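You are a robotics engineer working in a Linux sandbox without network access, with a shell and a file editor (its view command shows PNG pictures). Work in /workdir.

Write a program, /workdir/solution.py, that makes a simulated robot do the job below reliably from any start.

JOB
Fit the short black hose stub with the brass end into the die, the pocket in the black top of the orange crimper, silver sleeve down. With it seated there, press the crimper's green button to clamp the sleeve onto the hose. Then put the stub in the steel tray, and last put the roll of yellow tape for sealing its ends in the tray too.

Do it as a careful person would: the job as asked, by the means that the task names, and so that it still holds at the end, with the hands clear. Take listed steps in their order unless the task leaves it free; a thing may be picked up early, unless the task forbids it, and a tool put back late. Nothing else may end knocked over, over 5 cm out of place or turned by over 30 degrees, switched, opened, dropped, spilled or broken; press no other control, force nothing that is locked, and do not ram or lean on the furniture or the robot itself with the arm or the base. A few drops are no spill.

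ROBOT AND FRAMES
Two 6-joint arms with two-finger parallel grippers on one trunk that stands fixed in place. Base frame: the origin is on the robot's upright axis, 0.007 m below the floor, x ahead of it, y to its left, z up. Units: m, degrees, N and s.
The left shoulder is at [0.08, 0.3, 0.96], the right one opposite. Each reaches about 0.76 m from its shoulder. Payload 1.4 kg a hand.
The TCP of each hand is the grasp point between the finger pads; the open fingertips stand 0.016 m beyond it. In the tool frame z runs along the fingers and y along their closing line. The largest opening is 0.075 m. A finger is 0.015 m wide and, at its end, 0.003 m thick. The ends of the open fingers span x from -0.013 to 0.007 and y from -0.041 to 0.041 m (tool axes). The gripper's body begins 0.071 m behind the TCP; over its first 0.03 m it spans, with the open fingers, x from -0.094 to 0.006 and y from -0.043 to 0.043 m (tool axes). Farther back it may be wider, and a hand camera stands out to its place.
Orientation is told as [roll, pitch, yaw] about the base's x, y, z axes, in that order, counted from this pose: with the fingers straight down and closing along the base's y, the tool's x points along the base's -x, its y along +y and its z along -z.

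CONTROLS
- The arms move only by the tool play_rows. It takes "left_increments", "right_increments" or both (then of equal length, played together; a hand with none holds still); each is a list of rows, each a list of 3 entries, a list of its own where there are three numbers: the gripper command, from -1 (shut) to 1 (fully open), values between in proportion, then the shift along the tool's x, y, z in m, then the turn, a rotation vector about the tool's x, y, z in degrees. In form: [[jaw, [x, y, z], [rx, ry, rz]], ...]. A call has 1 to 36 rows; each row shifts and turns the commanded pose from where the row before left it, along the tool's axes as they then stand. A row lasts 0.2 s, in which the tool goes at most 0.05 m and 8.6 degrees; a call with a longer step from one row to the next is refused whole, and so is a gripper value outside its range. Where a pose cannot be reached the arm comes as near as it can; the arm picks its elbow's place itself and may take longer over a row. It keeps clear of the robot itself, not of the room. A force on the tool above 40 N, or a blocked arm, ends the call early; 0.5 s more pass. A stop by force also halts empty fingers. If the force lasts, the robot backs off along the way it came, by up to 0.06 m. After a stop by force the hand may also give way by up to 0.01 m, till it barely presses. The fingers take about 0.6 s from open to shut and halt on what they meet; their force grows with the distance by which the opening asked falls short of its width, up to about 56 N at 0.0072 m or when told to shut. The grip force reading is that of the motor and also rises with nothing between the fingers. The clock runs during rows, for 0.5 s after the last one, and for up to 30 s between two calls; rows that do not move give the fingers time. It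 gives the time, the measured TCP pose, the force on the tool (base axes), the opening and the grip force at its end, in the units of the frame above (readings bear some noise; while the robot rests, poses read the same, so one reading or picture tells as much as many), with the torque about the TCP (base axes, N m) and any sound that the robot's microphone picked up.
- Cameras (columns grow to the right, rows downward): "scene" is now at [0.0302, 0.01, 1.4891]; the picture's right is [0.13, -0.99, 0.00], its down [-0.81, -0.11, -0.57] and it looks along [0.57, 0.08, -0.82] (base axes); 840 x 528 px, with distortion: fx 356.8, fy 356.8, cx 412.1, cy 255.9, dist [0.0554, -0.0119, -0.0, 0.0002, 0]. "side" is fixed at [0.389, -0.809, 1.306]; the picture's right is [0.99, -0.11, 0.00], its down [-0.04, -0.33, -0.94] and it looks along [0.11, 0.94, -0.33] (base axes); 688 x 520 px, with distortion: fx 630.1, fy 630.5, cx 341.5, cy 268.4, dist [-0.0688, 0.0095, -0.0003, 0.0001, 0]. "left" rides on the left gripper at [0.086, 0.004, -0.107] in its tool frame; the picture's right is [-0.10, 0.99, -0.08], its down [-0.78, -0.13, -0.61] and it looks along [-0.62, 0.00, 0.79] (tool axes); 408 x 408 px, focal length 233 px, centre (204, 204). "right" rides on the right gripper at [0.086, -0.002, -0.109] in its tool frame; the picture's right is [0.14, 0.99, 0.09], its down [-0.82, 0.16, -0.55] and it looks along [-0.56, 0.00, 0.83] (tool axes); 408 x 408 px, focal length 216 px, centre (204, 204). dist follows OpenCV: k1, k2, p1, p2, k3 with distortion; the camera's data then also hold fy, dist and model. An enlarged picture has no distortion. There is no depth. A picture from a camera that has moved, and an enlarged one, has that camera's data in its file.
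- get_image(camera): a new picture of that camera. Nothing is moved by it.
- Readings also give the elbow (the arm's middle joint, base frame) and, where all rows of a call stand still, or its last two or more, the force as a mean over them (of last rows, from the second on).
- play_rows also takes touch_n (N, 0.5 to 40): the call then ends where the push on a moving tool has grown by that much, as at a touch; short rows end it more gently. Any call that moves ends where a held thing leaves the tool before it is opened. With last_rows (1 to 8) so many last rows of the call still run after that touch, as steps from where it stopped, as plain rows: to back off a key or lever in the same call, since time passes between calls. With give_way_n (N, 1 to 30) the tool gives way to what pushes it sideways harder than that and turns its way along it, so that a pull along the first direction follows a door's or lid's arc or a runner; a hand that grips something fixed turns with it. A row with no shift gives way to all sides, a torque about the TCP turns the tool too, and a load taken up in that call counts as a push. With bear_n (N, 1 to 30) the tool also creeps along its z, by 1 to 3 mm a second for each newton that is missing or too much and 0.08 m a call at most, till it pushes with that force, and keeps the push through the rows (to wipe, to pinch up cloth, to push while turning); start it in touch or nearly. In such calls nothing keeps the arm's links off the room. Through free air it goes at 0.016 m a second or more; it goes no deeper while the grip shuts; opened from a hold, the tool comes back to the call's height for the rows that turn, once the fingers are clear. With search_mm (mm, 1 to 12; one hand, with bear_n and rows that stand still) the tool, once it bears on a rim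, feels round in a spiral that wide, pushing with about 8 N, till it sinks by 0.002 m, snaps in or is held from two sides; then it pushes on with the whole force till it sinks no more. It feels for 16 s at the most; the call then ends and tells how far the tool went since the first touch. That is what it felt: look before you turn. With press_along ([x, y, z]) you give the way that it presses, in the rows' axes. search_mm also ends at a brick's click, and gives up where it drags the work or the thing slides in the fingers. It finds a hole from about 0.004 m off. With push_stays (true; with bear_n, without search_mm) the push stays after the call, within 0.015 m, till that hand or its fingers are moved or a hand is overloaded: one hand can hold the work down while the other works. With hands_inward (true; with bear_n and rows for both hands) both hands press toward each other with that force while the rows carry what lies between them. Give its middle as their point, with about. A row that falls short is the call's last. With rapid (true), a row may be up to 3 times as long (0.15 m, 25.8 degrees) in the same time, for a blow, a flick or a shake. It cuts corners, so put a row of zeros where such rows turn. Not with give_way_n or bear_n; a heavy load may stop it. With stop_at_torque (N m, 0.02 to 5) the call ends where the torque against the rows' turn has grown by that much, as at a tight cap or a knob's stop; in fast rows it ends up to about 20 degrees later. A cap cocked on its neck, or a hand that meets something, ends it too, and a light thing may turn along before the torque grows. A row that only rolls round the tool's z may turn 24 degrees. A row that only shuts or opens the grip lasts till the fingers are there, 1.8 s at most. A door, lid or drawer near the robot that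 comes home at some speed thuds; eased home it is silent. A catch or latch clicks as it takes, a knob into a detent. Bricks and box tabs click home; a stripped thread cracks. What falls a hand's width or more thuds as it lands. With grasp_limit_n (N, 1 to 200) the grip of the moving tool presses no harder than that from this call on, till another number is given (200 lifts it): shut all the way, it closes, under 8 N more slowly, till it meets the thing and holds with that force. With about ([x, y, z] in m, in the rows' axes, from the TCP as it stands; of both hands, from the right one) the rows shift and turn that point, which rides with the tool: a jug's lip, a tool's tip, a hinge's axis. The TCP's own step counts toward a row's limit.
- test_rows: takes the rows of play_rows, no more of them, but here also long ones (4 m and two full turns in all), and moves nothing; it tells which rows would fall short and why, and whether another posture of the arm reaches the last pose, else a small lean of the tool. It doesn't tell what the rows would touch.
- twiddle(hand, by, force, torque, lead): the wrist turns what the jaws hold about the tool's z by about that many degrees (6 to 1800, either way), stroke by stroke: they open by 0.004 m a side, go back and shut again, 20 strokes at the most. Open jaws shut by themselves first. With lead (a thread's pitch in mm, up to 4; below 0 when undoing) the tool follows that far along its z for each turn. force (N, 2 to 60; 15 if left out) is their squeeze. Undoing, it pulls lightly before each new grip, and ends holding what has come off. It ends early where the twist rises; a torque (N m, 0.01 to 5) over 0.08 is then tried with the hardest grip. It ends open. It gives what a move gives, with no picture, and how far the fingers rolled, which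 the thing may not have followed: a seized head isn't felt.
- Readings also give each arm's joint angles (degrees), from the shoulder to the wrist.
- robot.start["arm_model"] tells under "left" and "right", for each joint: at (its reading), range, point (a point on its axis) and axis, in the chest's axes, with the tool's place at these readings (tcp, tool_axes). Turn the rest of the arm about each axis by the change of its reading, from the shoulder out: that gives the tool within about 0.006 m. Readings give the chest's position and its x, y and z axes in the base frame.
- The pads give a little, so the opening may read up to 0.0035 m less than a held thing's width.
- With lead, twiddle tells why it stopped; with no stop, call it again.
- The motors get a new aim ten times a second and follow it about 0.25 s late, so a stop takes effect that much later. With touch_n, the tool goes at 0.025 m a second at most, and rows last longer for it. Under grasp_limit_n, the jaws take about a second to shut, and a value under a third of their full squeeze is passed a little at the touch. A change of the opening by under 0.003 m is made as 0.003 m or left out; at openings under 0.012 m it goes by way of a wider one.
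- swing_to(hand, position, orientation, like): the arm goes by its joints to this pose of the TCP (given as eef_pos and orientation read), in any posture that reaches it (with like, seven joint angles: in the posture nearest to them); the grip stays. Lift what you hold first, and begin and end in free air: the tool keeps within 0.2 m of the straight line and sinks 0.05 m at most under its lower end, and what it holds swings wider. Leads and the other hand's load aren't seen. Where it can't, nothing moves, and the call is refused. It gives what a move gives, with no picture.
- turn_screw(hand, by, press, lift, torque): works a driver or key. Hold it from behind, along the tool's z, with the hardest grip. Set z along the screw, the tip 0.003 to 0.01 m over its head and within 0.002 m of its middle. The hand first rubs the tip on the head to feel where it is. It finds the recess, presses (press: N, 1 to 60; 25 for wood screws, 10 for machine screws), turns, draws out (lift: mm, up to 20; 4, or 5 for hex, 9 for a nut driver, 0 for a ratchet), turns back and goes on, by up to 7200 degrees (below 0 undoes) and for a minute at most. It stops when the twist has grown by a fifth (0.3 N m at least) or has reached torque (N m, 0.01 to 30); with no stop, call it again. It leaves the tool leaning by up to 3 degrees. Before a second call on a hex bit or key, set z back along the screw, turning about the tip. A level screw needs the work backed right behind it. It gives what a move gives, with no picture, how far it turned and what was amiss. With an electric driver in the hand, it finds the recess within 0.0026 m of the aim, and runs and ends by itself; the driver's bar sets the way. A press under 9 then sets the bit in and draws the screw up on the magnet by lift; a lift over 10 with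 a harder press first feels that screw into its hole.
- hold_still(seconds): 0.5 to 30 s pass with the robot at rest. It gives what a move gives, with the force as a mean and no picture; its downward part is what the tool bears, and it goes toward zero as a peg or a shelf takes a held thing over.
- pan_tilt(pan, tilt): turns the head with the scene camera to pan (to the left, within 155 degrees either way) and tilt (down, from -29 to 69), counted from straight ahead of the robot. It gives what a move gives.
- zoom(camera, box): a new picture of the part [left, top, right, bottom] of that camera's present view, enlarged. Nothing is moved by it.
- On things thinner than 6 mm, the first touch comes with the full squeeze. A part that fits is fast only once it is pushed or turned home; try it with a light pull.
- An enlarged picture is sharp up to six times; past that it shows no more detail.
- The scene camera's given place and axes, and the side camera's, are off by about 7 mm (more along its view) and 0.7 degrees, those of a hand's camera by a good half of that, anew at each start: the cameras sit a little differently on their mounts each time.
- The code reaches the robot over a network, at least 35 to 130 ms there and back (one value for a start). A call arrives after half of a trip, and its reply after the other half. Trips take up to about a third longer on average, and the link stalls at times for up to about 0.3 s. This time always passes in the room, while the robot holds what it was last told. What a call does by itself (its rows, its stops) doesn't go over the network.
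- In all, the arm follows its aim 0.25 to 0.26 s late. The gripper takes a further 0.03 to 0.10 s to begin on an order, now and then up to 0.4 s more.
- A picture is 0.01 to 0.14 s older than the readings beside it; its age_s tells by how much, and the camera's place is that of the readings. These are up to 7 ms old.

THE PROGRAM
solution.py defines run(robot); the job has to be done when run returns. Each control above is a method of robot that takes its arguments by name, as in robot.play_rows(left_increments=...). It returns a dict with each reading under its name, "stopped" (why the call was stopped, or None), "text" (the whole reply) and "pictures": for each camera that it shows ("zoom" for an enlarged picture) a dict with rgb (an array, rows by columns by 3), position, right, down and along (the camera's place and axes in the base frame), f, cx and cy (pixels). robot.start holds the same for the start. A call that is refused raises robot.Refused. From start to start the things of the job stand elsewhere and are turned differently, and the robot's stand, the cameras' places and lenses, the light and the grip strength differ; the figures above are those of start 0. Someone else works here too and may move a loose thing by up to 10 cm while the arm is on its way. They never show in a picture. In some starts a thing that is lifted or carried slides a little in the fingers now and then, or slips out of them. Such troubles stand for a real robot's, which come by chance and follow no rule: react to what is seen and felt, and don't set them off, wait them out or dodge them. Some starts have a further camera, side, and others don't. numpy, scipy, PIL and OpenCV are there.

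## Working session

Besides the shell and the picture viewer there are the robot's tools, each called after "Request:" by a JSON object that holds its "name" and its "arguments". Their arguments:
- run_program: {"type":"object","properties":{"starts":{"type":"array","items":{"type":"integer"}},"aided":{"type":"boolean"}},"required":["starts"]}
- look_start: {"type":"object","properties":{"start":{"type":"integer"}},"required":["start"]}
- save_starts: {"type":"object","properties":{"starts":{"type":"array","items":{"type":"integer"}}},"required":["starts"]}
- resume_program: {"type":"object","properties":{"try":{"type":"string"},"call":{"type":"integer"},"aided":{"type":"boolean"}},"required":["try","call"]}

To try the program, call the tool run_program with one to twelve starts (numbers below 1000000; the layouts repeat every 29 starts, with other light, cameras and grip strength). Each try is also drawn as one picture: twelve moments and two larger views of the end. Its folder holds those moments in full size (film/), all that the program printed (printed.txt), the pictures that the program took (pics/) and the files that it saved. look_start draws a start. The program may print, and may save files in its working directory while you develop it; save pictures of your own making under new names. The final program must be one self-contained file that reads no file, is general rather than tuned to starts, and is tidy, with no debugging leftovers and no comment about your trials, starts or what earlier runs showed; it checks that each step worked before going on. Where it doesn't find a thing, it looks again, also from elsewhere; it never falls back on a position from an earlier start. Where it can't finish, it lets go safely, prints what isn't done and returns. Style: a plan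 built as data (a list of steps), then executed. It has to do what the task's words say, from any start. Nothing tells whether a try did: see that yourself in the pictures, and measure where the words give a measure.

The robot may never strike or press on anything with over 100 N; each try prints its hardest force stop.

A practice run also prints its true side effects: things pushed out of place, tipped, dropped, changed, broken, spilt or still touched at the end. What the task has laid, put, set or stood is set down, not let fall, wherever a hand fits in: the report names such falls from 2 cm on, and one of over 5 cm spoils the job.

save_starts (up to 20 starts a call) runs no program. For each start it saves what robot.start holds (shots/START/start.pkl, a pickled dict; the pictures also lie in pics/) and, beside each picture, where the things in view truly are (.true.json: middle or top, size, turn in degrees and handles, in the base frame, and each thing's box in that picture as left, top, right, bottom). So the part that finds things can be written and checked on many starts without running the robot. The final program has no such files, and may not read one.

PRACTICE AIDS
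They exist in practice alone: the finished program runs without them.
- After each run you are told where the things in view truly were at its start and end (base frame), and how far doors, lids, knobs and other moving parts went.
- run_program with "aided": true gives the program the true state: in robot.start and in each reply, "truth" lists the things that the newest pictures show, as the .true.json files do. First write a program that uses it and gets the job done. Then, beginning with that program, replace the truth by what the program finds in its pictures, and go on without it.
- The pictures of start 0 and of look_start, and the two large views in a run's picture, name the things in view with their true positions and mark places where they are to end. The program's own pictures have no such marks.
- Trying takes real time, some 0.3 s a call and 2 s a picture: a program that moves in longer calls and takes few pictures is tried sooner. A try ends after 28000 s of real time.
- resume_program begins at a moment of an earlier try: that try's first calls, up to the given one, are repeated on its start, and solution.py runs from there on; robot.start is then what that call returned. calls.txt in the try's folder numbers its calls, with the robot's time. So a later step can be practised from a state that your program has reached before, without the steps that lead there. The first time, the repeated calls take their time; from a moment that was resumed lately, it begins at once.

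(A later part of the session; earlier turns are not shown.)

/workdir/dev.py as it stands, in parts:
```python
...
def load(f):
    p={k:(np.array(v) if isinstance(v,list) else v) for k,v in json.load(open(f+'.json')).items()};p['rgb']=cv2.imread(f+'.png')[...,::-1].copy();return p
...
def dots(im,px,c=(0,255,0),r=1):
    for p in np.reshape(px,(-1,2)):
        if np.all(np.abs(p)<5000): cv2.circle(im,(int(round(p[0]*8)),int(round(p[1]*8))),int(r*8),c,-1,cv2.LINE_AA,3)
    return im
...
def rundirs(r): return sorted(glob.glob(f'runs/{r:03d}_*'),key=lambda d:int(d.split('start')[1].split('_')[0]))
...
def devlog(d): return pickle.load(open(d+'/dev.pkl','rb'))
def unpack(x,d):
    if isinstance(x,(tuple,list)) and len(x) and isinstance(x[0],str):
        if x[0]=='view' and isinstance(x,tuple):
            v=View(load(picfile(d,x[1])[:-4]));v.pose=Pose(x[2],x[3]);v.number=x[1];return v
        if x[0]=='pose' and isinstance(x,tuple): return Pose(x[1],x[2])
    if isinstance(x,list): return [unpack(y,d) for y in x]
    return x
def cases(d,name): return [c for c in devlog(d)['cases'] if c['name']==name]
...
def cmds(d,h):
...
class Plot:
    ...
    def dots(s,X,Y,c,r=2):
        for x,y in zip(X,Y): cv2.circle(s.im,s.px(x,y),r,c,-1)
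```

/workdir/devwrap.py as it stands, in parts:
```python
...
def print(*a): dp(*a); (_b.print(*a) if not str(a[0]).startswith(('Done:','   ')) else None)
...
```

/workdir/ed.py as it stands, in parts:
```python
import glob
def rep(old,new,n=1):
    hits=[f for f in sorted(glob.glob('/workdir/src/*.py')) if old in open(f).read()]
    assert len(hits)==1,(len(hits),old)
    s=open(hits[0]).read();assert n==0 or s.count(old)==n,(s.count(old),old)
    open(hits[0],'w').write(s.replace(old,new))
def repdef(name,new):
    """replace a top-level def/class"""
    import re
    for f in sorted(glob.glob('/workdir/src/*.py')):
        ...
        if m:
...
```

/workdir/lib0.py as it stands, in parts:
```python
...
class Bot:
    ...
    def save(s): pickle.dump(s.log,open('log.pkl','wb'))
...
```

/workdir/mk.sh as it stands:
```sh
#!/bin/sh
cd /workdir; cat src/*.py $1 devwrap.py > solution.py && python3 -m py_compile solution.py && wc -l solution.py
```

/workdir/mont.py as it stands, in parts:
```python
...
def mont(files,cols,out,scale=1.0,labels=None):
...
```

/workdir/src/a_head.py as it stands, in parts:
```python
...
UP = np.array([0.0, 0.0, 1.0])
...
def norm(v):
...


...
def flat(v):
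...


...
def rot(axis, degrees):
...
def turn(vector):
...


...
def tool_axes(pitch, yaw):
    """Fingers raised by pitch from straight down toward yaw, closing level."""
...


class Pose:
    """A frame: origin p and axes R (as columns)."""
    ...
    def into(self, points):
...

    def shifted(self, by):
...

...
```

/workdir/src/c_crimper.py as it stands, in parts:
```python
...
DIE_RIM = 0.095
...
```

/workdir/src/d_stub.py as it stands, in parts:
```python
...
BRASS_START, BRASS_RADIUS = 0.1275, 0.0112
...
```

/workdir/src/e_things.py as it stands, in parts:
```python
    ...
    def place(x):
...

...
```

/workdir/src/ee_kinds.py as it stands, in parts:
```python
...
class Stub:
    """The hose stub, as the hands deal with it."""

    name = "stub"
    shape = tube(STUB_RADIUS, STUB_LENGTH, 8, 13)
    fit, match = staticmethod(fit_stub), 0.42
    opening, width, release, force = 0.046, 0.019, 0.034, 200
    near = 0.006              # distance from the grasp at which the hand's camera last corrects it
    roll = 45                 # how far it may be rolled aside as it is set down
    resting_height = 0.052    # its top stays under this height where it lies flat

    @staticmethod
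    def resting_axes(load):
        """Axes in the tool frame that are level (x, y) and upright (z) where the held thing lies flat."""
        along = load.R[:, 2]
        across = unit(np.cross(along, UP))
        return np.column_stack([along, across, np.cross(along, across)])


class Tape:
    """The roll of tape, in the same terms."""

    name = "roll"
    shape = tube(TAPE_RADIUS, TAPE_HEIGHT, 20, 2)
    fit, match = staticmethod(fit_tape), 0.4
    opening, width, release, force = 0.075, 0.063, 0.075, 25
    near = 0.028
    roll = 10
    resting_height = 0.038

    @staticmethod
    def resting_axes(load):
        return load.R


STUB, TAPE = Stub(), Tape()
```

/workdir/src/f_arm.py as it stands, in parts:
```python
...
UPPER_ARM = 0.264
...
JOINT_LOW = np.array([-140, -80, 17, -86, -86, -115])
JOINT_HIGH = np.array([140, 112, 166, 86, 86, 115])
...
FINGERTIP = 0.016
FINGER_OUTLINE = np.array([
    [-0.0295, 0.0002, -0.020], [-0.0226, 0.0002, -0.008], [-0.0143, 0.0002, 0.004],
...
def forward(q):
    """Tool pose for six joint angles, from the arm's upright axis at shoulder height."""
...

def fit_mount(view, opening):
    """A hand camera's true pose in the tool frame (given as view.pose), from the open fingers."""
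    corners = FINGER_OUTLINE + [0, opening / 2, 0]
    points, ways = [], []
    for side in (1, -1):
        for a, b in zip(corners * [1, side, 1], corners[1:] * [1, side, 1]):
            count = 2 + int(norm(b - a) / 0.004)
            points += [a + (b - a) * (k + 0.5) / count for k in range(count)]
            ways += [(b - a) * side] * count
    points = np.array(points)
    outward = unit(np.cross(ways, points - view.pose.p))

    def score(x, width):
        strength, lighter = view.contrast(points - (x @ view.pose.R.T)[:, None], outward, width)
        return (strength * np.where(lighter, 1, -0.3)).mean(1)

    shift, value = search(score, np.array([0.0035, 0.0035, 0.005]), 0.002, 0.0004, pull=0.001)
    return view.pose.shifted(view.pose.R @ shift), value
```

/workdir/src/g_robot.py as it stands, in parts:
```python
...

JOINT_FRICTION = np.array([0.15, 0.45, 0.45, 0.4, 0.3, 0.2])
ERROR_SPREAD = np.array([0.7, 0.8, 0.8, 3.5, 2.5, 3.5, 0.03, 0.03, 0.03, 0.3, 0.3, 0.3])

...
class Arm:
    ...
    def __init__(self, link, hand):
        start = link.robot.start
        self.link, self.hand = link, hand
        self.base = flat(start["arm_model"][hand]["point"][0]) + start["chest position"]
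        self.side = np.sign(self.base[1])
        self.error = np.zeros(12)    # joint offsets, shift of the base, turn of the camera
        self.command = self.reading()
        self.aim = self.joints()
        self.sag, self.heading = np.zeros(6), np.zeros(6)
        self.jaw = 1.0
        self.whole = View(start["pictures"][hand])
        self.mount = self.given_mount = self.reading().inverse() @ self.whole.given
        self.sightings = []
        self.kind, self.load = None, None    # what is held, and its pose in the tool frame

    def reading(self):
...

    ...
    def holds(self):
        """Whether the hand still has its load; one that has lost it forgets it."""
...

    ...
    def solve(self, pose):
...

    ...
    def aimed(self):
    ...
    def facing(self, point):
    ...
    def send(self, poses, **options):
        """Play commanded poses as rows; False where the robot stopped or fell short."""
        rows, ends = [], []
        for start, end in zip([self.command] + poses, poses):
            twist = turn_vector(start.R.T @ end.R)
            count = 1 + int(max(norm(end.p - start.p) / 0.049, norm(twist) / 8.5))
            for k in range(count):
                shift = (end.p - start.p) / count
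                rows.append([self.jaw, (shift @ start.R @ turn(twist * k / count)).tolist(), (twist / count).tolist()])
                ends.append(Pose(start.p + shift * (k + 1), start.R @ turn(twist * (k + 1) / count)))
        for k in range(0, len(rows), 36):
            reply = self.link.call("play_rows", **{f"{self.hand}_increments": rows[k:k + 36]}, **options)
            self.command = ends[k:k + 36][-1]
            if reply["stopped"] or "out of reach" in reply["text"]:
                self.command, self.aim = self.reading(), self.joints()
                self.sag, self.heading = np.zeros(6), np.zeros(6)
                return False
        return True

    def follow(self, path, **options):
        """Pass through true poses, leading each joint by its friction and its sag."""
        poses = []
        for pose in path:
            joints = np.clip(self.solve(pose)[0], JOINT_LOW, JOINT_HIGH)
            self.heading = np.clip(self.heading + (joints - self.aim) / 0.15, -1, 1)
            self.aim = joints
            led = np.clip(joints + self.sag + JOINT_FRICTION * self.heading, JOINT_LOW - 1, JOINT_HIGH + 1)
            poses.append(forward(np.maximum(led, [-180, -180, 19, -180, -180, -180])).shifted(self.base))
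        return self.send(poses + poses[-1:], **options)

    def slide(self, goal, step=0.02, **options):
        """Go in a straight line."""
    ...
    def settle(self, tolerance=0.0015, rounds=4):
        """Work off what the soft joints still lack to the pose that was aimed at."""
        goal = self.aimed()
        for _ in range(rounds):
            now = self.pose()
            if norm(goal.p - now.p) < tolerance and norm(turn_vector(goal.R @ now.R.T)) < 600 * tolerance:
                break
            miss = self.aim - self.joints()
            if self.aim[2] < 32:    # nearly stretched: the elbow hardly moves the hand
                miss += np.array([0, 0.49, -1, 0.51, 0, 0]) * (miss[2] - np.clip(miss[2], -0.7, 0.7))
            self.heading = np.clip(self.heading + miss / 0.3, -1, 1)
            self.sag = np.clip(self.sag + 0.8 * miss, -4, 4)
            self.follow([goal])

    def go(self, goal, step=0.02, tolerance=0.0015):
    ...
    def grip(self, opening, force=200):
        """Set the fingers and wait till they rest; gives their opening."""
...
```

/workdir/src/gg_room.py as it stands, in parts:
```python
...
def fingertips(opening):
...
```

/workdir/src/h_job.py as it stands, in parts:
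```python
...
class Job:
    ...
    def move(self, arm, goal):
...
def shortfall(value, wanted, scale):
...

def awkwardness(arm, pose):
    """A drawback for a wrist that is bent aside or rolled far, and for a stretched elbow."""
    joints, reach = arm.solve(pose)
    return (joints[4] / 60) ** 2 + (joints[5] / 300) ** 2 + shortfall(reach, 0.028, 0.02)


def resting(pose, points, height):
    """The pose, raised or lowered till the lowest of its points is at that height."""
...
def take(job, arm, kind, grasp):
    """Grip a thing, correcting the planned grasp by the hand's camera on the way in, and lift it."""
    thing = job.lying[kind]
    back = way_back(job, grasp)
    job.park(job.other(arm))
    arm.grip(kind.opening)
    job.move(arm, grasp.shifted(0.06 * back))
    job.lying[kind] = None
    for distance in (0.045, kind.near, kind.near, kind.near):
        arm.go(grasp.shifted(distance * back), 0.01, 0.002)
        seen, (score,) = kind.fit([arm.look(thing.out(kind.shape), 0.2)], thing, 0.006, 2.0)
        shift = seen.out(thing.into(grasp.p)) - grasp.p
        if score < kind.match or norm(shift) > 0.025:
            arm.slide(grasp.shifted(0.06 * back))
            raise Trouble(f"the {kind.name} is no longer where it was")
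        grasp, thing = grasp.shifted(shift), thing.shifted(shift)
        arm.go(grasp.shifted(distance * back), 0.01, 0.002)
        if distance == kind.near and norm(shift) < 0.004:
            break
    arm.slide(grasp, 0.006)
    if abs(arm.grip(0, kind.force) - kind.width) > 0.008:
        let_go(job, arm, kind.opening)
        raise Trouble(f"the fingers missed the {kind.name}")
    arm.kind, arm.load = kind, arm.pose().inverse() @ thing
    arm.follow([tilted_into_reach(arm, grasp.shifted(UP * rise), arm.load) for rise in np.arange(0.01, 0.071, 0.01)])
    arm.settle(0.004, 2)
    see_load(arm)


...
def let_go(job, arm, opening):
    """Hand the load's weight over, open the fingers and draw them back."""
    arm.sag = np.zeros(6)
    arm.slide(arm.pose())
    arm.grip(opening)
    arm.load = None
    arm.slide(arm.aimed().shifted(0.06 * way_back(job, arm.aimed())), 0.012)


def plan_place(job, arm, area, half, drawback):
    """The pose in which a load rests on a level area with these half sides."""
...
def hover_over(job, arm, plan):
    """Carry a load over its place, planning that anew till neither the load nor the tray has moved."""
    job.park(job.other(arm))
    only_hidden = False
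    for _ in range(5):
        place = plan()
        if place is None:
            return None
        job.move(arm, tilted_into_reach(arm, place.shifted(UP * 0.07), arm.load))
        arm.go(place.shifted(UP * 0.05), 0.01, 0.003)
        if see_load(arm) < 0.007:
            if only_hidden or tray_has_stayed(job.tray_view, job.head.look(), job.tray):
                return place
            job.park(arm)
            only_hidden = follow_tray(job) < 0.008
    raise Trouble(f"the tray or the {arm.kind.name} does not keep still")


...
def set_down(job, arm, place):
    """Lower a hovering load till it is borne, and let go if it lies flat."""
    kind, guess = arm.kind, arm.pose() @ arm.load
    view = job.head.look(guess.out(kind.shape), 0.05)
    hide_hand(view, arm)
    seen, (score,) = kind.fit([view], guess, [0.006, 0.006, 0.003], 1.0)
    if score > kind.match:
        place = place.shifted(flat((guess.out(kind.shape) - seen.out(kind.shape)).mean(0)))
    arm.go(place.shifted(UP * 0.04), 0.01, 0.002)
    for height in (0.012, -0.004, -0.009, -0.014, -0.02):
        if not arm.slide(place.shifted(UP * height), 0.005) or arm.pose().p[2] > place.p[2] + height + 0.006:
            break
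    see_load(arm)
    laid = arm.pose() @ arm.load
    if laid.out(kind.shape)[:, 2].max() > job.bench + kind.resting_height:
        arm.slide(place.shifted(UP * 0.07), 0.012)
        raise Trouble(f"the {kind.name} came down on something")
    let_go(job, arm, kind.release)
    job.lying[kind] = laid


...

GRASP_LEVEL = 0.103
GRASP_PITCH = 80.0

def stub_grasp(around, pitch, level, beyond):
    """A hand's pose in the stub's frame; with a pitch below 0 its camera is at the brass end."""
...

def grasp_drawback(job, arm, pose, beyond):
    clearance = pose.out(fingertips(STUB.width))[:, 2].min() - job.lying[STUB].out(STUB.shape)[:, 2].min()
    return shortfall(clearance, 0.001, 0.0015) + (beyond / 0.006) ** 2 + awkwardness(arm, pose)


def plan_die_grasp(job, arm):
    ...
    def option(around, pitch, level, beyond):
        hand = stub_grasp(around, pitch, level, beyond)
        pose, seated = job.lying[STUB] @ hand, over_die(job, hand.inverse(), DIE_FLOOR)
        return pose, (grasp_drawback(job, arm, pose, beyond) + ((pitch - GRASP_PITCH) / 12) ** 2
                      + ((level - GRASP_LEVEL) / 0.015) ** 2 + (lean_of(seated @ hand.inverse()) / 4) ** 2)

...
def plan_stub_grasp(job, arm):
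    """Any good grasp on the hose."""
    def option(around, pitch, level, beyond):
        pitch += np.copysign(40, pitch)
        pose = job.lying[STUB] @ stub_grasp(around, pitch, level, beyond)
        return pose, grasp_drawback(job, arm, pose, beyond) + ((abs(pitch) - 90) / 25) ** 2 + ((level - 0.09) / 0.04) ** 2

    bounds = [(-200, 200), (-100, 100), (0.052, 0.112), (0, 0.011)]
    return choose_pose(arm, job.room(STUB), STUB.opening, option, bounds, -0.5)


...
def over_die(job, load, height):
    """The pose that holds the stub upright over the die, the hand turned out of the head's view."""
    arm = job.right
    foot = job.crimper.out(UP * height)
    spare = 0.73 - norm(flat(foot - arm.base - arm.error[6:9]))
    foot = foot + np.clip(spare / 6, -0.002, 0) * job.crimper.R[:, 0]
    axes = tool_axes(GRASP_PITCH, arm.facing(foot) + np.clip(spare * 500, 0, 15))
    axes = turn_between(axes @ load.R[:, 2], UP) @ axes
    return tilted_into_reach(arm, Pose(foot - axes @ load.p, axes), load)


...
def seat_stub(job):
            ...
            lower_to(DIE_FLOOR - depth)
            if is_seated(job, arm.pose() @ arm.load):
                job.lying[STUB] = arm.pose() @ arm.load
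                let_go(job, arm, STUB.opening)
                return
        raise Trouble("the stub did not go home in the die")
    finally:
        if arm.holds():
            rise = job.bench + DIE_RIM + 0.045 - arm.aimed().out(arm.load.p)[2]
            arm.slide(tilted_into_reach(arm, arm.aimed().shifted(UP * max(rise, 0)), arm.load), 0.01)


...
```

View /workdir/v/a.png

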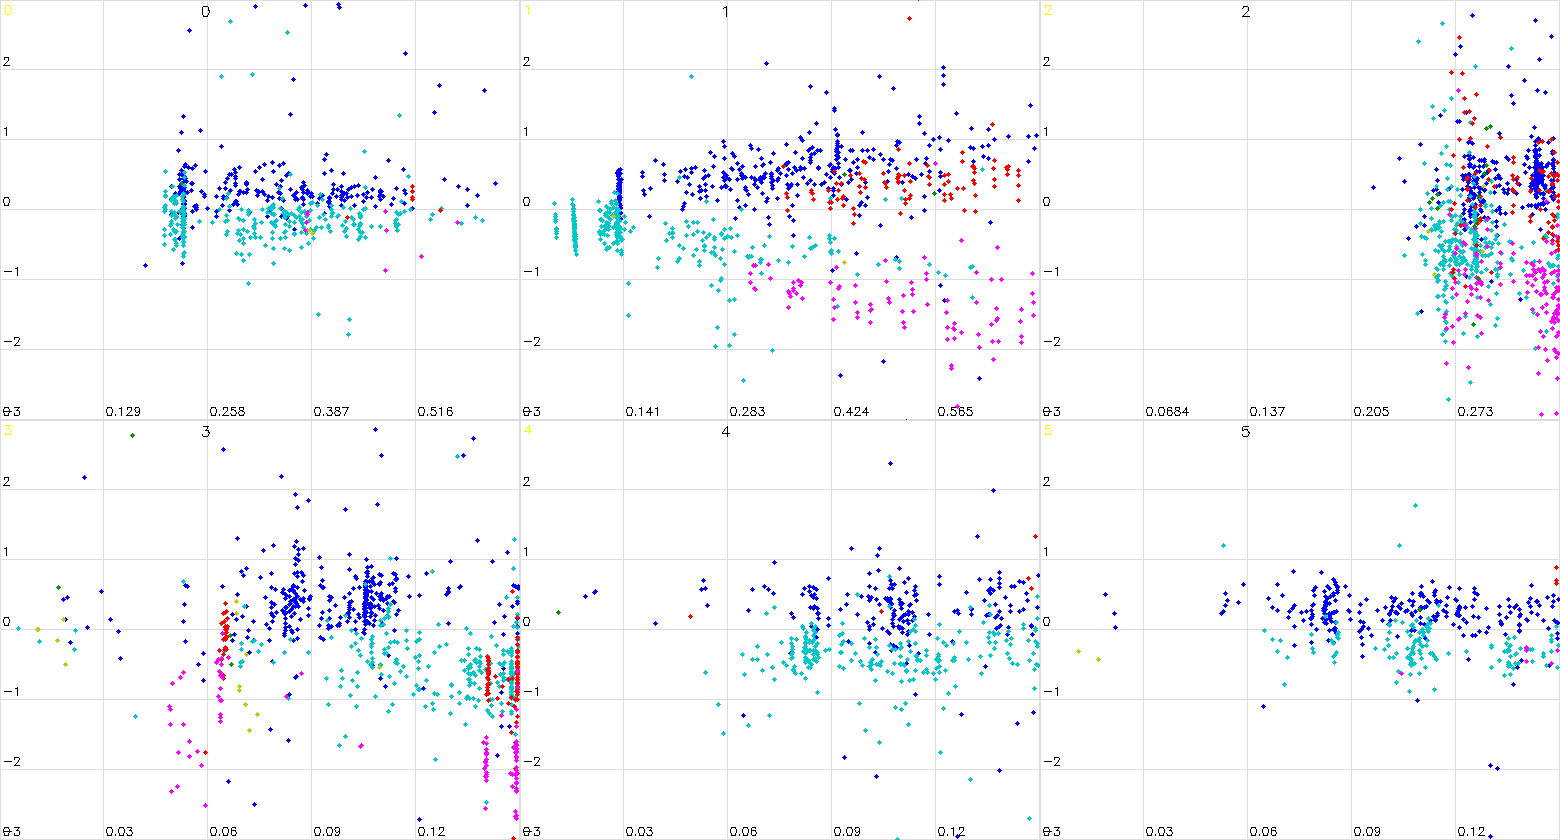

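```bash
cd /workdir && cat > t3.py <<'E'
exec(open('dev.py').read())
rows=[]
for di,d in enumerate(sorted(glob.glob('runs/0*'))):
    if int(d[5:8])<8: continue
    try: devlog(d)
    except Exception as e: continue
    s=int(d.split('start')[1].split('_')[0])
    for h in('left','right'):
        p=None
        for n,Q,q,r in cmds(d,h):
            if r['stopped'] or 'out of reach' in r['text']: break
            if p is not None and q[2]>30:
                QQ=np.vstack([p,Q]);w=r[h+'_gripper_width'];held=r[h+'_grasp_force']>12 and w>0.01
                for j in range(6):
                    x=QQ[:,j];dd=np.diff(x);dd=dd[np.abs(dd)>1e-3]
                    if not len(dd): continue
                    sg=np.sign(dd[-1]);k=len(dd)
                    while k and np.sign(dd[k-1])==sg:k-=1
                    tr=abs(dd[k:].sum())
                    rows.append((s,h=='left',j,held*(1 if w<.03 else 2),sg,tr,abs(dd[-1]),Q[-1,j]-q[j],*q,q[j]-pq[j],len(Q),int(d[5:8])))
            p=Q[-1];pq=q
R=np.array(rows);np.save('fr.npy',R)
E
python3 t3.py; cat > t4.py <<'E'
exec(open('dev.py').read())
R=np.load('fr.npy')
q=np.radians(R[:,8:14])
a1=np.sin(q[:,1]);a2=np.sin(q[:,1]+q[:,2]-.24);a3=np.sin(q[:,1]+q[:,2]+q[:,3])
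A=[]
for j in range(6):
    m=(R[:,2]==j)&(R[:,5]>2.5)&(R[:,3]<2)&(R[:,6]<6)
    ids=np.unique(R[:,0]*2+R[:,1],return_inverse=True)[1]
    sg=R[:,4];H=R[:,3]==1
    F={0:[1+0*a1],1:[1+0*a1,a1,a3],2:[1+0*a1,a3],3:[1+0*a1,a3],4:[1+0*a1],5:[1+0*a1]}[j]
    G={1:.264*a1+.252*a2+.24*a3,2:.252*a2+.24*a3,3:.24*a3}.get(j,0*a1)
    X=np.column_stack([sg*f for f in F]+[H*G,np.eye(ids.max()+1)[ids]])
    for name,XX in(('plain',X[:,:len(F)+1]),('offs',X)):
        r=least_squares(lambda x:XX[m]@x-R[m,7],np.zeros(XX.shape[1]),loss='cauchy',f_scale=.2)
        print(j,name,r.x[:len(F)+1].round(2),'mad %.2f'%(1.48*np.median(abs(r.fun))),'offs sd %.2f'%(r.x[len(F)+1:].std() if name=='offs' else 0))
    f=np.column_stack(F)@r.x[:len(F)];off=X[:,len(F):]@r.x[len(F):]
    sc=[np.median(((R[:,7]-off)*sg/f)[m&(ids==i)]) for i in range(ids.max()+1) if (m&(ids==i)).sum()>8];print('   scale per arm',np.percentile(sc,[0,10,50,90,100]).round(2))
    mm=(R[:,2]==j)&(R[:,15]<=3)&(R[:,3]==0)
    P=Plot((-4,4),(-3,3),j,gx=range(-4,5));P.dots(((R[:,7]+R[:,14]-off)/f)[mm],(R[:,14]/f)[mm],(255,0,0),2);A.append(P.im)
mont(A,3,'v/a.png',1)
E
python3 t4.py
```

```text
0 plain [0.18 0.  ] mad 0.18 offs sd 0.00
0 offs [0.18 5.72] mad 0.15 offs sd 0.12
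   scale per arm [0.41 0.62 0.92 1.35 1.49]
1 plain [ 0.26  0.54  0.32 -0.87] mad 0.22 offs sd 0.00
1 offs [ 0.28  0.57  0.3  -0.85] mad 0.20 offs sd 0.09
   scale per arm [0.75 0.88 1.01 1.09 1.12]
2 plain [ 0.38  0.14 -1.1 ] mad 0.35 offs sd 0.00
2 offs [ 0.2   0.38 -0.81] mad 0.29 offs sd 0.13
   scale per arm [0.75 0.79 0.98 1.1  1.11]
3 plain [ 0.03  0.6  -5.48] mad 0.30 offs sd 0.00
3 offs [ 0.07  0.55 -5.33] mad 0.28 offs sd 0.09
   scale per arm [0.7  0.81 1.01 1.08 1.12]
4 plain [0.34 0.  ] mad 0.25 offs sd 0.00
4 offs [  0.33 -28.7 ] mad 0.23 offs sd 0.71
   scale per arm [0.72 0.9  1.09 1.2  1.39]
5 plain [0.27 0.  ] mad 0.21 offs sd 0.00
5 offs [0.26 0.51] mad 0.16 offs sd 0.14
   scale per arm [0.82 0.85 1.01 1.1  1.19]
```

View /workdir/v/a.png

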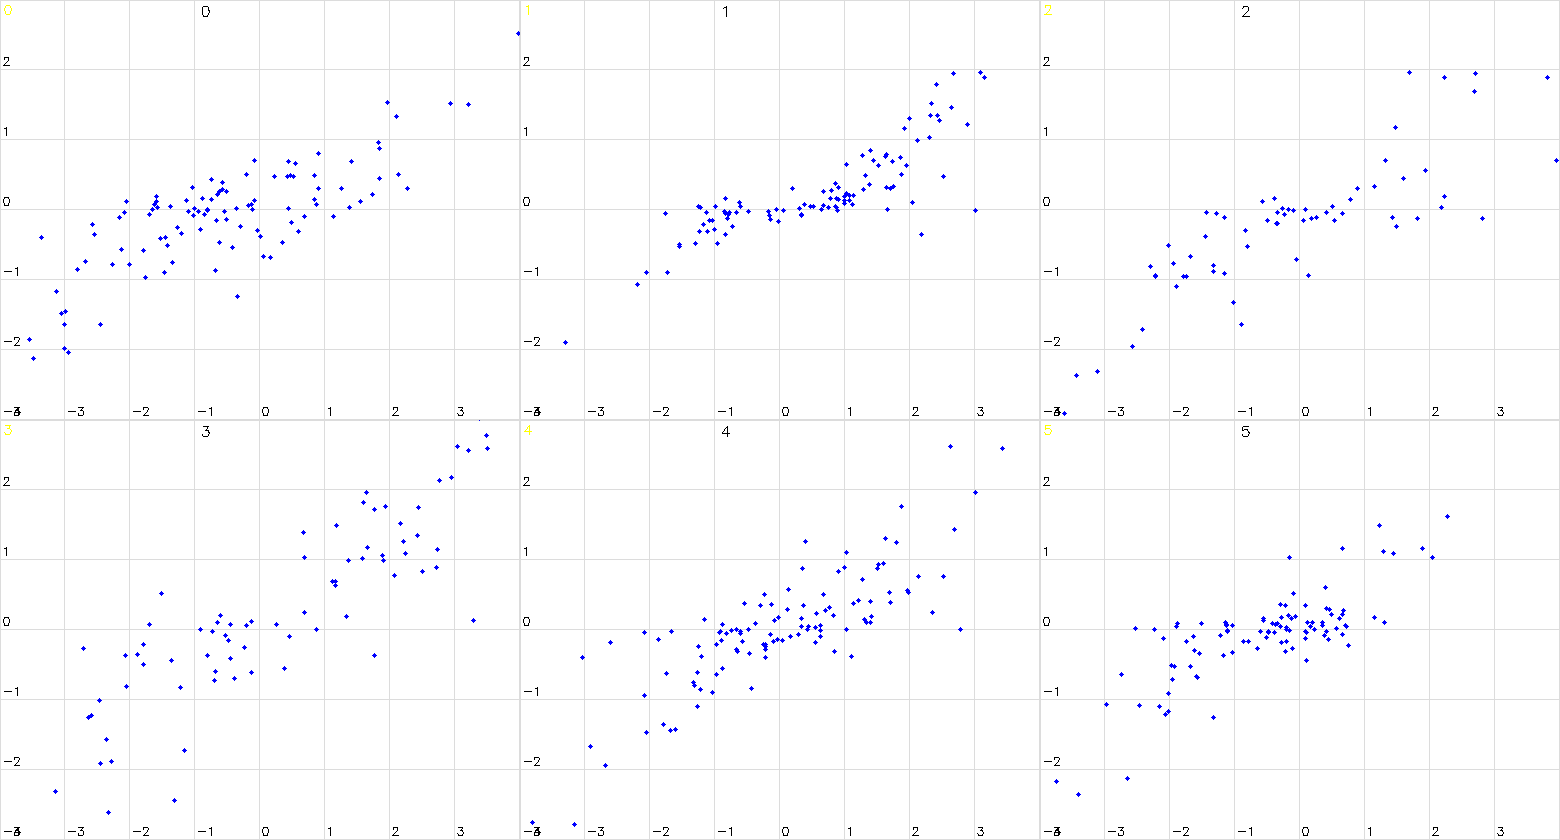

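```bash
cd /workdir && cat e8.py; cut -c1-190 runs/016_start2/dev.txt | tail -42; cat cal.py | head -60
```

```text
def snap(*a): return 0
def run(robot):
    _wrap('snap',lambda *a:'')
    job=Job(robot)
    for f in(check_hand_cameras,find_crimper,calibrate_arms,survey_bench,pick_up_stub): f(job)
    arm=job.right
    for sw,elev,pitch,roll in((12,28,85,0),(32,15,85,90),(30,34,25,90),(-15,50,70,0)):
        for k,q2 in enumerate((100,85,72,62,54,47,41,36,31,27,23,20,27,36,47,62,85)):
            q1=90-elev-(q2-13.8)*.49;q=np.array([sw,q1,q2,min(90-pitch-q1-q2+90,84),0,roll])
            P=arm.pose_at(q)
            if k==0: job.move(arm,P)
            else: arm.slide(P)
            if k==0: arm.look()
            snap('ext',arm.joints(),W(STUB),np.array(D.truth[STUB]['centre']),arm.error,arm.base,arm.load,job.link.state['right_elbow'])
   [70] snap 0.0s 
   [71] snap 0.0s 
   [72] snap 0.0s 
   [73] snap 0.0s 
   [74] snap 0.0s 
   [75] snap 0.0s 
   [76] snap 0.0s 
   [78] snap 0.0s 
   [79] snap 0.0s 
   [80] snap 0.0s 
   [81] snap 0.0s 
   [82] snap 0.0s 
   [83] snap 0.0s 
   [84] snap 0.0s 
   [85] snap 0.0s 
   [86] snap 0.0s 
   [87] snap 0.0s 
   [88] snap 0.0s 
   [89] snap 0.0s 
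   [90] snap 0.0s 
   [91] snap 0.0s 
   [92] snap 0.0s 
   [93] snap 0.0s 
   [94] snap 0.0s 
   [96] snap 0.0s 
   [97] snap 0.0s 
   [98] snap 0.0s 
   [99] snap 0.0s 
   [100] snap 0.0s 
   [101] snap 0.0s 
   [102] snap 0.0s 
   [103] snap 0.0s 
   [104] snap 0.0s 
   [105] snap 0.0s 
   [106] snap 0.0s 
   [107] snap 0.0s 
   [108] snap 0.0s 
   [109] snap 0.0s 
   [110] snap 0.0s 
   [111] snap 0.0s 
   [112] snap 0.0s 
calls 112 time 143.1
exec(open('dev.py').read())
np.set_printoptions(precision=1,suppress=True,linewidth=170)
def sights(runs):
    for r in runs:
        for d in rundirs(r):
            for h in('left','right'):
                S=[]
                for c in cases(d,'snap'):
                    a=c['args']
                    if a[0]=='sight' and a[2]==h and a[4]>.6:
                        S.append(dict(q=a[3],cam=Pose(a[1][2],a[1][3]),score=a[4],mount=Pose(*a[5][1:]),base=a[6],head=a[7],crimper=Pose(*c['crimper'][1:])))
                yield d,h,S
def cam(s,e,extra=None):
    q=s['q']+e[:6]
    if extra: q=q+extra(s,e[12:])
    return forward(q).shifted(s['base']+e[6:9])@Pose(np.zeros(3),turn(e[9:12]))@s['mount']
def fit(S,spread,extra=None):
    def m(e):
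        P=[e/spread]
        for s in S:
            c=cam(s,e,extra);p=s['crimper'].out(UP*.06)
            P+=[(c.into(p)-s['cam'].into(p))/.0015,turn_vector(c.R@s['cam'].R.T)/.4]
        return np.concatenate(P)
    return least_squares(m,np.zeros(len(spread)),x_scale=spread,loss='soft_l1',f_scale=2.5).x
def resid(s,e,extra=None):
    c=cam(s,e,extra);t=s['mount'].inverse()
    return ((c@t).p-(s['cam']@t).p)*1e3,turn_vector(c.R@s['cam'].R.T)
if __name__=='__main__':
  for d,h,S in sights([int(x) for x in sys.argv[1:]]):
    e=fit(S,ERROR_SPREAD);print(d,h,e[:6],e[6:9]*1e3,e[9:])
    for s in S: print(np.round(s['q']).astype(int),round(s['score'],2),*resid(s,e),s['head'])
```

```bash
cd /workdir && cat > t5.py <<'E'
exec(open('dev.py').read())
np.set_printoptions(precision=1,suppress=True,linewidth=170,floatmode='fixed',sign=' ')
for d in rundirs(16):
    S=[unpack(c['args'],d) for c in cases(d,'snap')]
    e=S[0][4];print(d,e[:6],e[6:9]*1e3,e[9:])
    out=[]
    for _,q,w,c,e,base,load,el in S:
        P=forward(q+e[:6]).shifted(base+e[6:9])
        err=(P@load).out(UP*.075)-w
        out.append('%3.0f %-20s'%(q[2],rot('z',-q[0])@err*1e3))
    for k in range(13): print(' | '.join(out[k::17]))
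E
python3 t5.py
```

```text
runs/016_start1 [ 1.4  0.3  0.6 -0.1 -0.3  1.6] [ -4.7 -16.4  13.6] [-0.2  0.0  0.0]
100 [-3.3 -1.7  0.8]     | 100 [ 15.8   2.5   4.7]  |  99 [  4.3  -4.1 -15.3]  | 100 [27.4 -2.5 -5.1]    
 86 [ 2.3 -1.2  2.3]     |  85 [ 16.5   2.7   4.0]  |  85 [  5.1  -3.6 -15.9]  |  85 [28.6 -2.1 -5.2]    
 73 [11.9 -1.0  2.5]     |  72 [ 16.8   3.9   5.2]  |  72 [  5.3  -2.6 -16.5]  |  72 [28.9 -1.0 -5.9]    
 63 [19.4 -0.8  0.7]     |  62 [ 16.9   3.5   4.5]  |  62 [  4.9  -3.0 -16.1]  |  62 [29.2 -1.2 -6.0]    
 55 [22.6 -0.5  0.1]     |  54 [ 16.6   4.6   4.3]  |  54 [  5.7  -2.6 -15.6]  |  54 [29.5 -0.3 -5.9]    
 48 [ 23.7   0.1   0.2]  |  47 [ 17.2   4.9   4.3]  |  47 [  6.3  -2.5 -15.9]  |  46 [29.7 -0.8 -5.0]    
 41 [23.5 -0.2 -0.2]     |  41 [ 17.3   4.7   5.4]  |  41 [  5.9  -2.2 -15.8]  |  40 [29.4 -0.9 -6.1]    
 37 [ 23.2   0.0   0.5]  |  37 [ 16.9   5.1   4.6]  |  37 [  5.4  -2.0 -16.0]  |  35 [29.2 -1.0 -6.1]    
 31 [ 22.9   0.8   0.0]  |  31 [ 16.6   5.0   4.9]  |  32 [  6.4  -1.9 -15.9]  |  31 [29.2 -0.5 -5.6]    
 28 [ 23.0   0.3   0.1]  |  28 [ 17.1   4.6   5.7]  |  29 [  6.0  -1.7 -16.0]  |  26 [29.9 -0.6 -5.5]    
 25 [22.7  0.7 -0.1]     |  25 [ 16.6   4.7   5.5]  |  23 [  5.7  -2.4 -16.1]  |  22 [29.2 -0.0 -5.5]    
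 22 [ 23.7   0.6   0.4]  |  25 [ 16.8   4.8   5.5]  |  23 [  5.7  -2.4 -16.0]  |  21 [29.3  0.0 -5.4]    
 27 [ 22.8   0.1   1.4]  |  29 [ 16.6   4.8   5.9]  |  27 [  6.2  -1.9 -15.5]  |  25 [28.8 -0.3 -4.8]    
runs/016_start2 [ 0.6  0.1  0.5  4.1 -2.6 -3.4] [12.6  6.3 -7.4] [ 0.1  0.1 -0.0]
100 [-1.3 -2.5  2.2]     | 100 [ 0.9  2.2  8.7]     | 100 [ 1.0  1.8  6.1]     | 100 [-2.6 -1.4  2.2]    
 86 [-0.8 -2.9  2.7]     |  85 [ 0.8  1.8  9.9]     |  85 [ 1.5  0.6  7.0]     |  85 [-2.1 -1.3  1.7]    
 73 [-0.9 -2.7  2.4]     |  73 [ 0.7  1.0  9.7]     |  72 [ 2.0  0.8  6.7]     |  72 [-1.8 -2.0  1.1]    
 63 [-1.1 -3.0  3.2]     |  63 [ 0.7  1.1  9.6]     |  62 [ 1.7  1.3  7.1]     |  62 [-1.5 -1.8  1.7]    
 55 [ 0.6 -3.2  3.7]     |  55 [ 3.5 -0.0 11.8]     |  54 [ 2.1  0.4  7.5]     |  54 [-1.3 -1.5  0.9]    
 48 [ 3.1 -4.7  6.2]     |  47 [ 5.8 -0.9 13.2]     |  47 [ 4.4  0.7  8.2]     |  46 [-1.0 -1.5  1.4]    
 42 [ 5.2 -4.8  7.7]     |  42 [ 7.0 -2.9 14.8]     |  41 [ 6.3 -0.6  8.9]     |  41 [-0.9 -2.1  2.2]    
 37 [ 6.5 -4.5  9.5]     |  37 [ 9.6 -3.6 15.8]     |  36 [ 8.5 -1.5  9.8]     |  37 [-0.3 -1.9  2.2]    
 33 [ 8.2 -5.1 11.3]     |  34 [ 9.9 -4.1 16.9]     |  32 [10.7 -1.7 10.9]     |  31 [ 1.3 -0.8  4.1]    
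 29 [ 9.6 -5.6 12.2]     |  29 [11.3 -5.1 17.2]     |  27 [11.6 -2.4 11.9]     |  28 [ 2.3 -0.2  5.5]    
 25 [10.4 -5.3 12.9]     |  26 [12.9 -5.9 17.7]     |  24 [13.4 -2.5 11.8]     |  24 [ 4.0 -0.6  7.0]    
 23 [11.7 -5.6 13.6]     |  24 [14.1 -6.1 18.3]     |  22 [14.0 -2.7 12.0]     |  24 [ 4.0 -0.6  7.0]    
 26 [ 9.9 -4.3 14.5]     |  27 [13.2 -5.7 19.3]     |  29 [11.1 -2.5 11.8]     |  27 [ 3.1 -0.5  6.8]    
runs/016_start4 [ 0.6  0.2  0.5  1.1  1.3  1.3] [ 11.1 -10.3  -0.6] [-0.2 -0.1  0.0]
100 [-1.7 -2.3 -0.0]     | 100 [ 3.0  4.5  3.4]     | 100 [-2.8 -1.8 -6.0]     | 100 [15.3 -1.7 -4.1]    
 85 [ 9.3 -1.9 -1.2]     |  85 [ 2.8  6.2  3.0]     |  85 [-2.4  0.3 -6.6]     |  85 [16.4 -1.3 -4.3]    
 72 [10.2 -0.6 -0.9]     |  72 [ 3.7  5.7  3.2]     |  72 [-1.8  0.9 -6.2]     |  72 [17.2 -0.9 -4.1]    
 62 [10.6 -0.5 -0.4]     |  62 [ 3.7  6.9  3.4]     |  62 [-1.0  0.7 -6.8]     |  62 [17.5 -0.5 -3.1]    
 54 [10.3  0.1 -1.0]     |  55 [ 3.6  6.6  4.0]     |  54 [-1.4  0.3 -6.2]     |  54 [17.3 -0.5 -3.2]    
 47 [10.4  0.3 -0.1]     |  47 [ 4.3  7.2  4.1]     |  48 [-1.0  0.3 -6.5]     |  47 [17.6 -0.1 -3.5]    
 41 [11.3  0.4 -0.2]     |  41 [ 4.5  7.3  4.2]     |  42 [-1.2  0.6 -6.2]     |  41 [17.4 -0.2 -3.5]    
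 36 [10.8  0.2 -0.1]     |  37 [ 4.6  7.6  4.9]     |  37 [-0.7  0.6 -5.4]     |  36 [17.8  0.3 -3.1]    
 30 [11.3  0.2 -0.3]     |  31 [ 4.3  7.1  4.7]     |  32 [-0.5  1.4 -6.0]     |  31 [17.7  0.5 -3.8]    
 26 [ 12.0   0.2   0.2]  |  28 [ 4.7  6.8  3.9]     |  30 [-0.2  1.4 -5.2]     |  25 [17.9 -0.3 -3.2]    
 22 [ 11.6   0.8   0.2]  |  25 [ 5.3  7.8  4.6]     |  25 [-0.3  1.3 -5.3]     |  21 [18.2  0.3 -2.8]    
 19 [ 12.4   0.8   0.9]  |  20 [ 5.6  7.2  5.2]     |  24 [ 0.1  0.9 -5.4]     |  20 [18.3  0.5 -3.2]    
 25 [ 11.5   0.3   1.8]  |  26 [ 5.1  7.2  5.5]     |  28 [-0.8  1.0 -5.2]     |  27 [17.6  0.0 -2.0]    
runs/016_start13 [ 0.2  0.1  0.4 -4.2 -0.5 -1.0] [-5.6 -2.6 13.8] [-0.1 -0.1 -0.0]
100 [-1.0 -2.3  0.4]     | 100 [-5.2  2.6  4.8]     | 100 [-3.6 -0.6  5.4]     | 100 [ 2.4 -1.4  0.1]    
 86 [-0.9 -2.0  0.1]     |  85 [-4.5  2.8  4.8]     |  86 [-3.6  0.7  5.3]     |  86 [ 2.3 -0.5  0.4]    
 73 [-0.8 -1.5  0.3]     |  73 [-4.2  1.6  5.3]     |  73 [-3.5 -0.1  5.7]     |  72 [ 2.0 -0.7  0.4]    
 63 [-0.1 -1.1  0.8]     |  62 [-3.9  2.2  5.4]     |  62 [-2.8 -0.5  5.8]     |  62 [ 2.8 -0.3  0.3]    
 54 [ 0.0 -1.7  1.0]     |  55 [-3.6  2.2  6.4]     |  54 [-3.0 -0.3  5.9]     |  54 [ 2.7 -0.1  0.8]    
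 47 [-2.0 -1.9  2.7]     |  47 [-3.6  1.6  6.8]     |  47 [-2.8 -0.2  7.1]     |  47 [ 3.0 -0.5  1.2]    
 40 [-5.5 -3.3  5.4]     |  42 [-6.4  1.6  9.3]     |  41 [-2.2 -0.3  6.0]     |  42 [ 3.0  0.1  0.7]    
 36 [-6.9 -3.4  7.2]     |  35 [-7.8  0.3 11.1]     |  35 [-4.9 -0.4  8.5]     |  37 [ 2.9 -0.3  1.0]    
 32 [-9.3 -3.8  9.0]     |  33 [-9.3  1.1 11.9]     |  32 [-5.8 -0.6  9.6]     |  33 [ 0.0 -0.8  3.2]    
 27 [-11.1  -4.8  10.9]  |  29 [-10.9  -0.6  13.8]  |  27 [-8.4 -0.3 11.5]     |  29 [-2.9 -2.4  4.9]    
 23 [-13.4  -4.0  11.5]  |  23 [-12.4   0.2  15.0]  |  22 [-9.7 -0.1 11.9]     |  25 [-6.3 -2.5  6.2]    
 23 [-13.5  -5.1  11.2]  |  22 [-12.3   0.2  15.2]  |  19 [-10.8   0.0  12.5]  |  24 [-6.8 -3.0  7.1]    
 26 [-11.0  -4.7  11.1]  |  29 [-10.2   1.3  14.9]  |  28 [-7.7 -0.7 11.5]     |  27 [-5.1 -2.5  6.6]    
```

```bash
cd /workdir && cat > p2.py <<'E'
from ed import *
rep('''def fit_mount(view, opening):''','''def levers(q):
    """Level distance to the tool from each joint that lifts it."""
    spans = np.array([UPPER_ARM, 0.252, 0.24]) * np.sin(np.radians(np.cumsum(q[1:4]) - [0, 14, 0]))
    return np.r_[0, np.cumsum(spans[::-1])[::-1], 0, 0]


def fit_mount(view, opening):''')
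rep('''JOINT_FRICTION = np.array([0.15, 0.45, 0.45, 0.4, 0.3, 0.2])
''','''# How far each joint trails its command: by friction (fixed, and per lever) and under the stub's weight (per lever).
FRICTION = np.array([[0.18, -0.3, 0.08, 0.12, 0.33, 0.26], [0, 1.8, 0.9, 2.0, 0, 0]])
SAG = np.array([0, 0.86, 0.95, 5.4, 0, 0])
''')
rep('''        self.sag, self.heading = np.zeros(6), np.zeros(6)
        self.jaw''','''        self.bias, self.heading = np.zeros(6), np.zeros(6)
        self.jaw''')
rep('''                self.command, self.aim = self.reading(), self.joints()
                self.sag, self.heading = np.zeros(6), np.zeros(6)
                return False
        return True
''','''                self.command = self.reading()
                self.stay()
                return False
        return True

    def stay(self):
        """Take the place that the arm has got to as its aim."""
        self.aim, self.bias, self.heading = self.joints(), np.zeros(6), np.zeros(6)
''')
rep('''            self.aim = joints
            led = np.clip(joints + self.sag + JOINT_FRICTION * self.heading, JOINT_LOW - 1, JOINT_HIGH + 1)
''','''            self.bias *= np.exp(-np.abs(joints - self.aim) / 4)
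            self.aim, lever = joints, levers(joints)
            lead = self.bias + self.heading * np.maximum(FRICTION[0] + FRICTION[1] * lever, 0.18) - weight * SAG * lever
            led = np.clip(joints + lead, JOINT_LOW - 1, JOINT_HIGH + 1)
''')
rep('''        poses = []
        for pose in path:''','''        poses, weight = [], self.kind.weight if self.holds() else 0.0
        for pose in path:''')
rep('''            self.heading = np.clip(self.heading + miss / 0.3, -1, 1)
            self.sag = np.clip(self.sag + 0.8 * miss, -4, 4)
''','''            self.bias = np.clip(self.bias + np.where(self.heading * miss > 0, 0.8, 0.3) * miss, -2, 2)
            self.heading = np.where(np.abs(miss) > 0.1, np.sign(miss), self.heading)
''')
rep('''    roll = 45  ''','''    weight = 1.0              # as a multiple of the weight that SAG holds for
    roll = 45  ''')
rep("    roll = 10\n","    weight = 0.2\n    roll = 10\n")
rep('''    arm.sag = np.zeros(6)
    arm.slide(arm.pose())
    arm.grip(opening)
    arm.load = None
''','''    arm.load = None
    arm.stay()
    arm.slide(arm.aimed())
    arm.grip(opening)
''')
rep("for distance in (0.045, kind.near, kind.near, kind.near):","for distance in (0.045, kind.near, kind.near):")
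rep("if distance == kind.near and norm(shift) < 0.004:","if distance == kind.near and norm(flat(shift)) < 0.007:")
rep('''        arm.go(grasp.shifted(distance * back), 0.01, 0.002)
        seen,''','''        arm.go(grasp.shifted(distance * back), 0.01, 0.004)
        seen,''')
rep('''thing.shifted(shift)
        arm.go(grasp.shifted(distance * back), 0.01, 0.002)
''','''thing.shifted(shift)
        arm.go(grasp.shifted(distance * back), 0.01, 0.003)
''')
rep('''    arm.follow([tilted_into_reach(arm, grasp.shifted(UP * rise), arm.load) for rise in np.arange(0.01, 0.071, 0.01)])
    arm.settle(0.004, 2)
''','''    arm.follow([raised(arm, grasp, rise, thing.p) for rise in np.arange(0.01, 0.071, 0.01)])
''')
repdef('tilted_into_reach','''
def tilted_into_reach(arm, pose, pivot, spare):
    """The pose, tilted back about a point till the arm has that much reach to spare."""
    for tilt in range(25):
        back = turn(-tilt * rot("z", arm.facing(pivot))[:, 1])
        tilted = Pose(pivot + back @ (pose.p - pivot), back @ pose.R)
        joints, reach = arm.solve(tilted)
        if reach > spare and joints[3] < JOINT_HIGH[3] - 2:
            return tilted
    return pose


def raised(arm, pose, rise, pivot):
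    """The pose lifted without stretching the elbow further, as the readings drift when it is nearly straight."""
    spare = np.clip(arm.solve(pose)[1] - 0.002, 0.002, 0.03)
    return tilted_into_reach(arm, pose.shifted(UP * rise), pivot + UP * rise, spare)
''')
rep('''        job.move(arm, tilted_into_reach(arm, place.shifted(UP * 0.07), arm.load))
        arm.go(place.shifted(UP * 0.05), 0.01, 0.003)
''','''        job.move(arm, raised(arm, place, 0.07, place.p))
        arm.go(raised(arm, place, 0.05, place.p), 0.01, 0.004)
''')
rep('''    arm.go(place.shifted(UP * 0.04), 0.01, 0.002)
    for height in (0.012, -0.004, -0.009, -0.014, -0.02):
        if not arm.slide(place.shifted(UP * height), 0.005) or''','''    arm.go(raised(arm, place, 0.04, place.p), 0.01, 0.003)
    for height in (0.012, -0.004, -0.009, -0.014, -0.02):
        if not arm.slide(raised(arm, place, height, place.p), 0.005) or''')
rep("        arm.slide(place.shifted(UP * 0.07), 0.012)","        arm.slide(raised(arm, place, 0.07, place.p), 0.012)")
rep("    return tilted_into_reach(arm, Pose(foot - axes @ load.p, axes), load)","    return tilted_into_reach(arm, Pose(foot - axes @ load.p, axes), foot, 0.002)")
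rep('''            rise = job.bench + DIE_RIM + 0.045 - arm.aimed().out(arm.load.p)[2]
            arm.slide(tilted_into_reach(arm, arm.aimed().shifted(UP * max(rise, 0)), arm.load), 0.01)
''','''            foot = arm.aimed().out(arm.load.p)
            arm.slide(raised(arm, arm.aimed(), max(job.bench + DIE_RIM + 0.045 - foot[2], 0), foot), 0.01)
''')
repdef('awkwardness','''
def awkwardness(arm, pose):
    """A drawback for a wrist that is bent or rolled far, and for a stretched elbow."""
    joints, reach = arm.solve(pose)
    return (shortfall(-joints[3], -55, 25) + (joints[4] / 60) ** 2 + (joints[5] / 300) ** 2
            + shortfall(reach, 0.028, 0.02))
''')
repdef('grasp_drawback','''
def grasp_drawback(job, arm, hand, beyond):
    """Counts against fingers that come near the bench or the brass, and against a shallow grip."""
    stub = job.lying[STUB]
    clearance = (stub @ hand).out(fingertips(STUB.width))[:, 2].min() - stub.out(STUB.shape)[:, 2].min()
    brass = hand.into(UP * BRASS_START)
    return (shortfall(clearance, 0.001, 0.0015) + shortfall(max(brass @ FINGER_BACK, brass[0] + 0.01), 0.026, 0.005)
            + (beyond / 0.006) ** 2 + awkwardness(arm, stub @ hand))
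''')
rep("GRASP_LEVEL = 0.103\n","GRASP_LEVEL = 0.095\n")
rep("FINGER_OUTLINE = np.array([","FINGER_BACK = np.array([-0.845, 0.0, 0.535])    # normal of a finger's slanting edge\nFINGER_OUTLINE = np.array([")
rep('''        return pose, (grasp_drawback(job, arm, pose, beyond) + ((pitch - GRASP_PITCH) / 12) ** 2
                      + ((level - GRASP_LEVEL) / 0.015) ** 2''','''        return pose, (grasp_drawback(job, arm, hand, beyond) + ((pitch - GRASP_PITCH) / 14) ** 2
                      + ((level - GRASP_LEVEL) / 0.02) ** 2''')
rep('''        pose = job.lying[STUB] @ stub_grasp(around, pitch, level, beyond)
        return pose, grasp_drawback(job, arm, pose, beyond) + ((abs(pitch) - 90) / 25) ** 2 + ((level - 0.09) / 0.04) ** 2
''','''        hand = stub_grasp(around, pitch, level, beyond)
        return job.lying[STUB] @ hand, (grasp_drawback(job, arm, hand, beyond) + at_tray
                                        + ((abs(pitch) - 90) / 25) ** 2 + ((level - 0.08) / 0.03) ** 2)
''')
rep('''    """Any good grasp on the hose."""
''','''    """Any good grasp on the hose; it costs more for an arm that has to stretch to the tray."""
    at_tray = min(awkwardness(arm, Pose(job.tray.p, tool_axes(25, arm.facing(job.tray.p)))), 4)

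''')
E
python3 p2.py && ./mk.sh && cat fake.py
```

```text
1984 solution.py
exec(open('dev.py').read())
np.set_printoptions(precision=2,suppress=True,linewidth=170)
class FR:
    def __init__(s,st): s.start=st
def fake(s):
    job=Job(FR(pickle.load(open(f'shots/{s}/start.pkl','rb'))));T=truth(s)
    for r in(8,10):
        for d in glob.glob(f'runs/{r:03d}_start{s}'):
            for e in devlog(d)['log'][:30]:
                for t in e[3].get('truth') or []: T.setdefault(t['name'],t)
    job.crimper=true_crimper(s);b=job.bench
    job.tray=Pose([*T[NTRAY]['centre'][:2],b],rot('z',T[NTRAY]['yaw']));job.lying[TAPE]=Pose([*T[NTAPE]['centre'][:2],b],np.eye(3))
    job.holder=Pose([*T[NSTUB]['centre'][:2],b],job.crimper.R);job.drill_press=(np.array([-.19,.585,0]),np.array([.2,.82,.15]));job.T=T
    return job
def hold(arm,pitch=80,level=.103,beyond=0.):
    ax=tool_axes(pitch,0);arm.load=Pose(UP*level-beyond*ax[:,2],ax).inverse();arm.kind=STUB;arm.link.state[arm.hand+'_gripper_width']=.017
```

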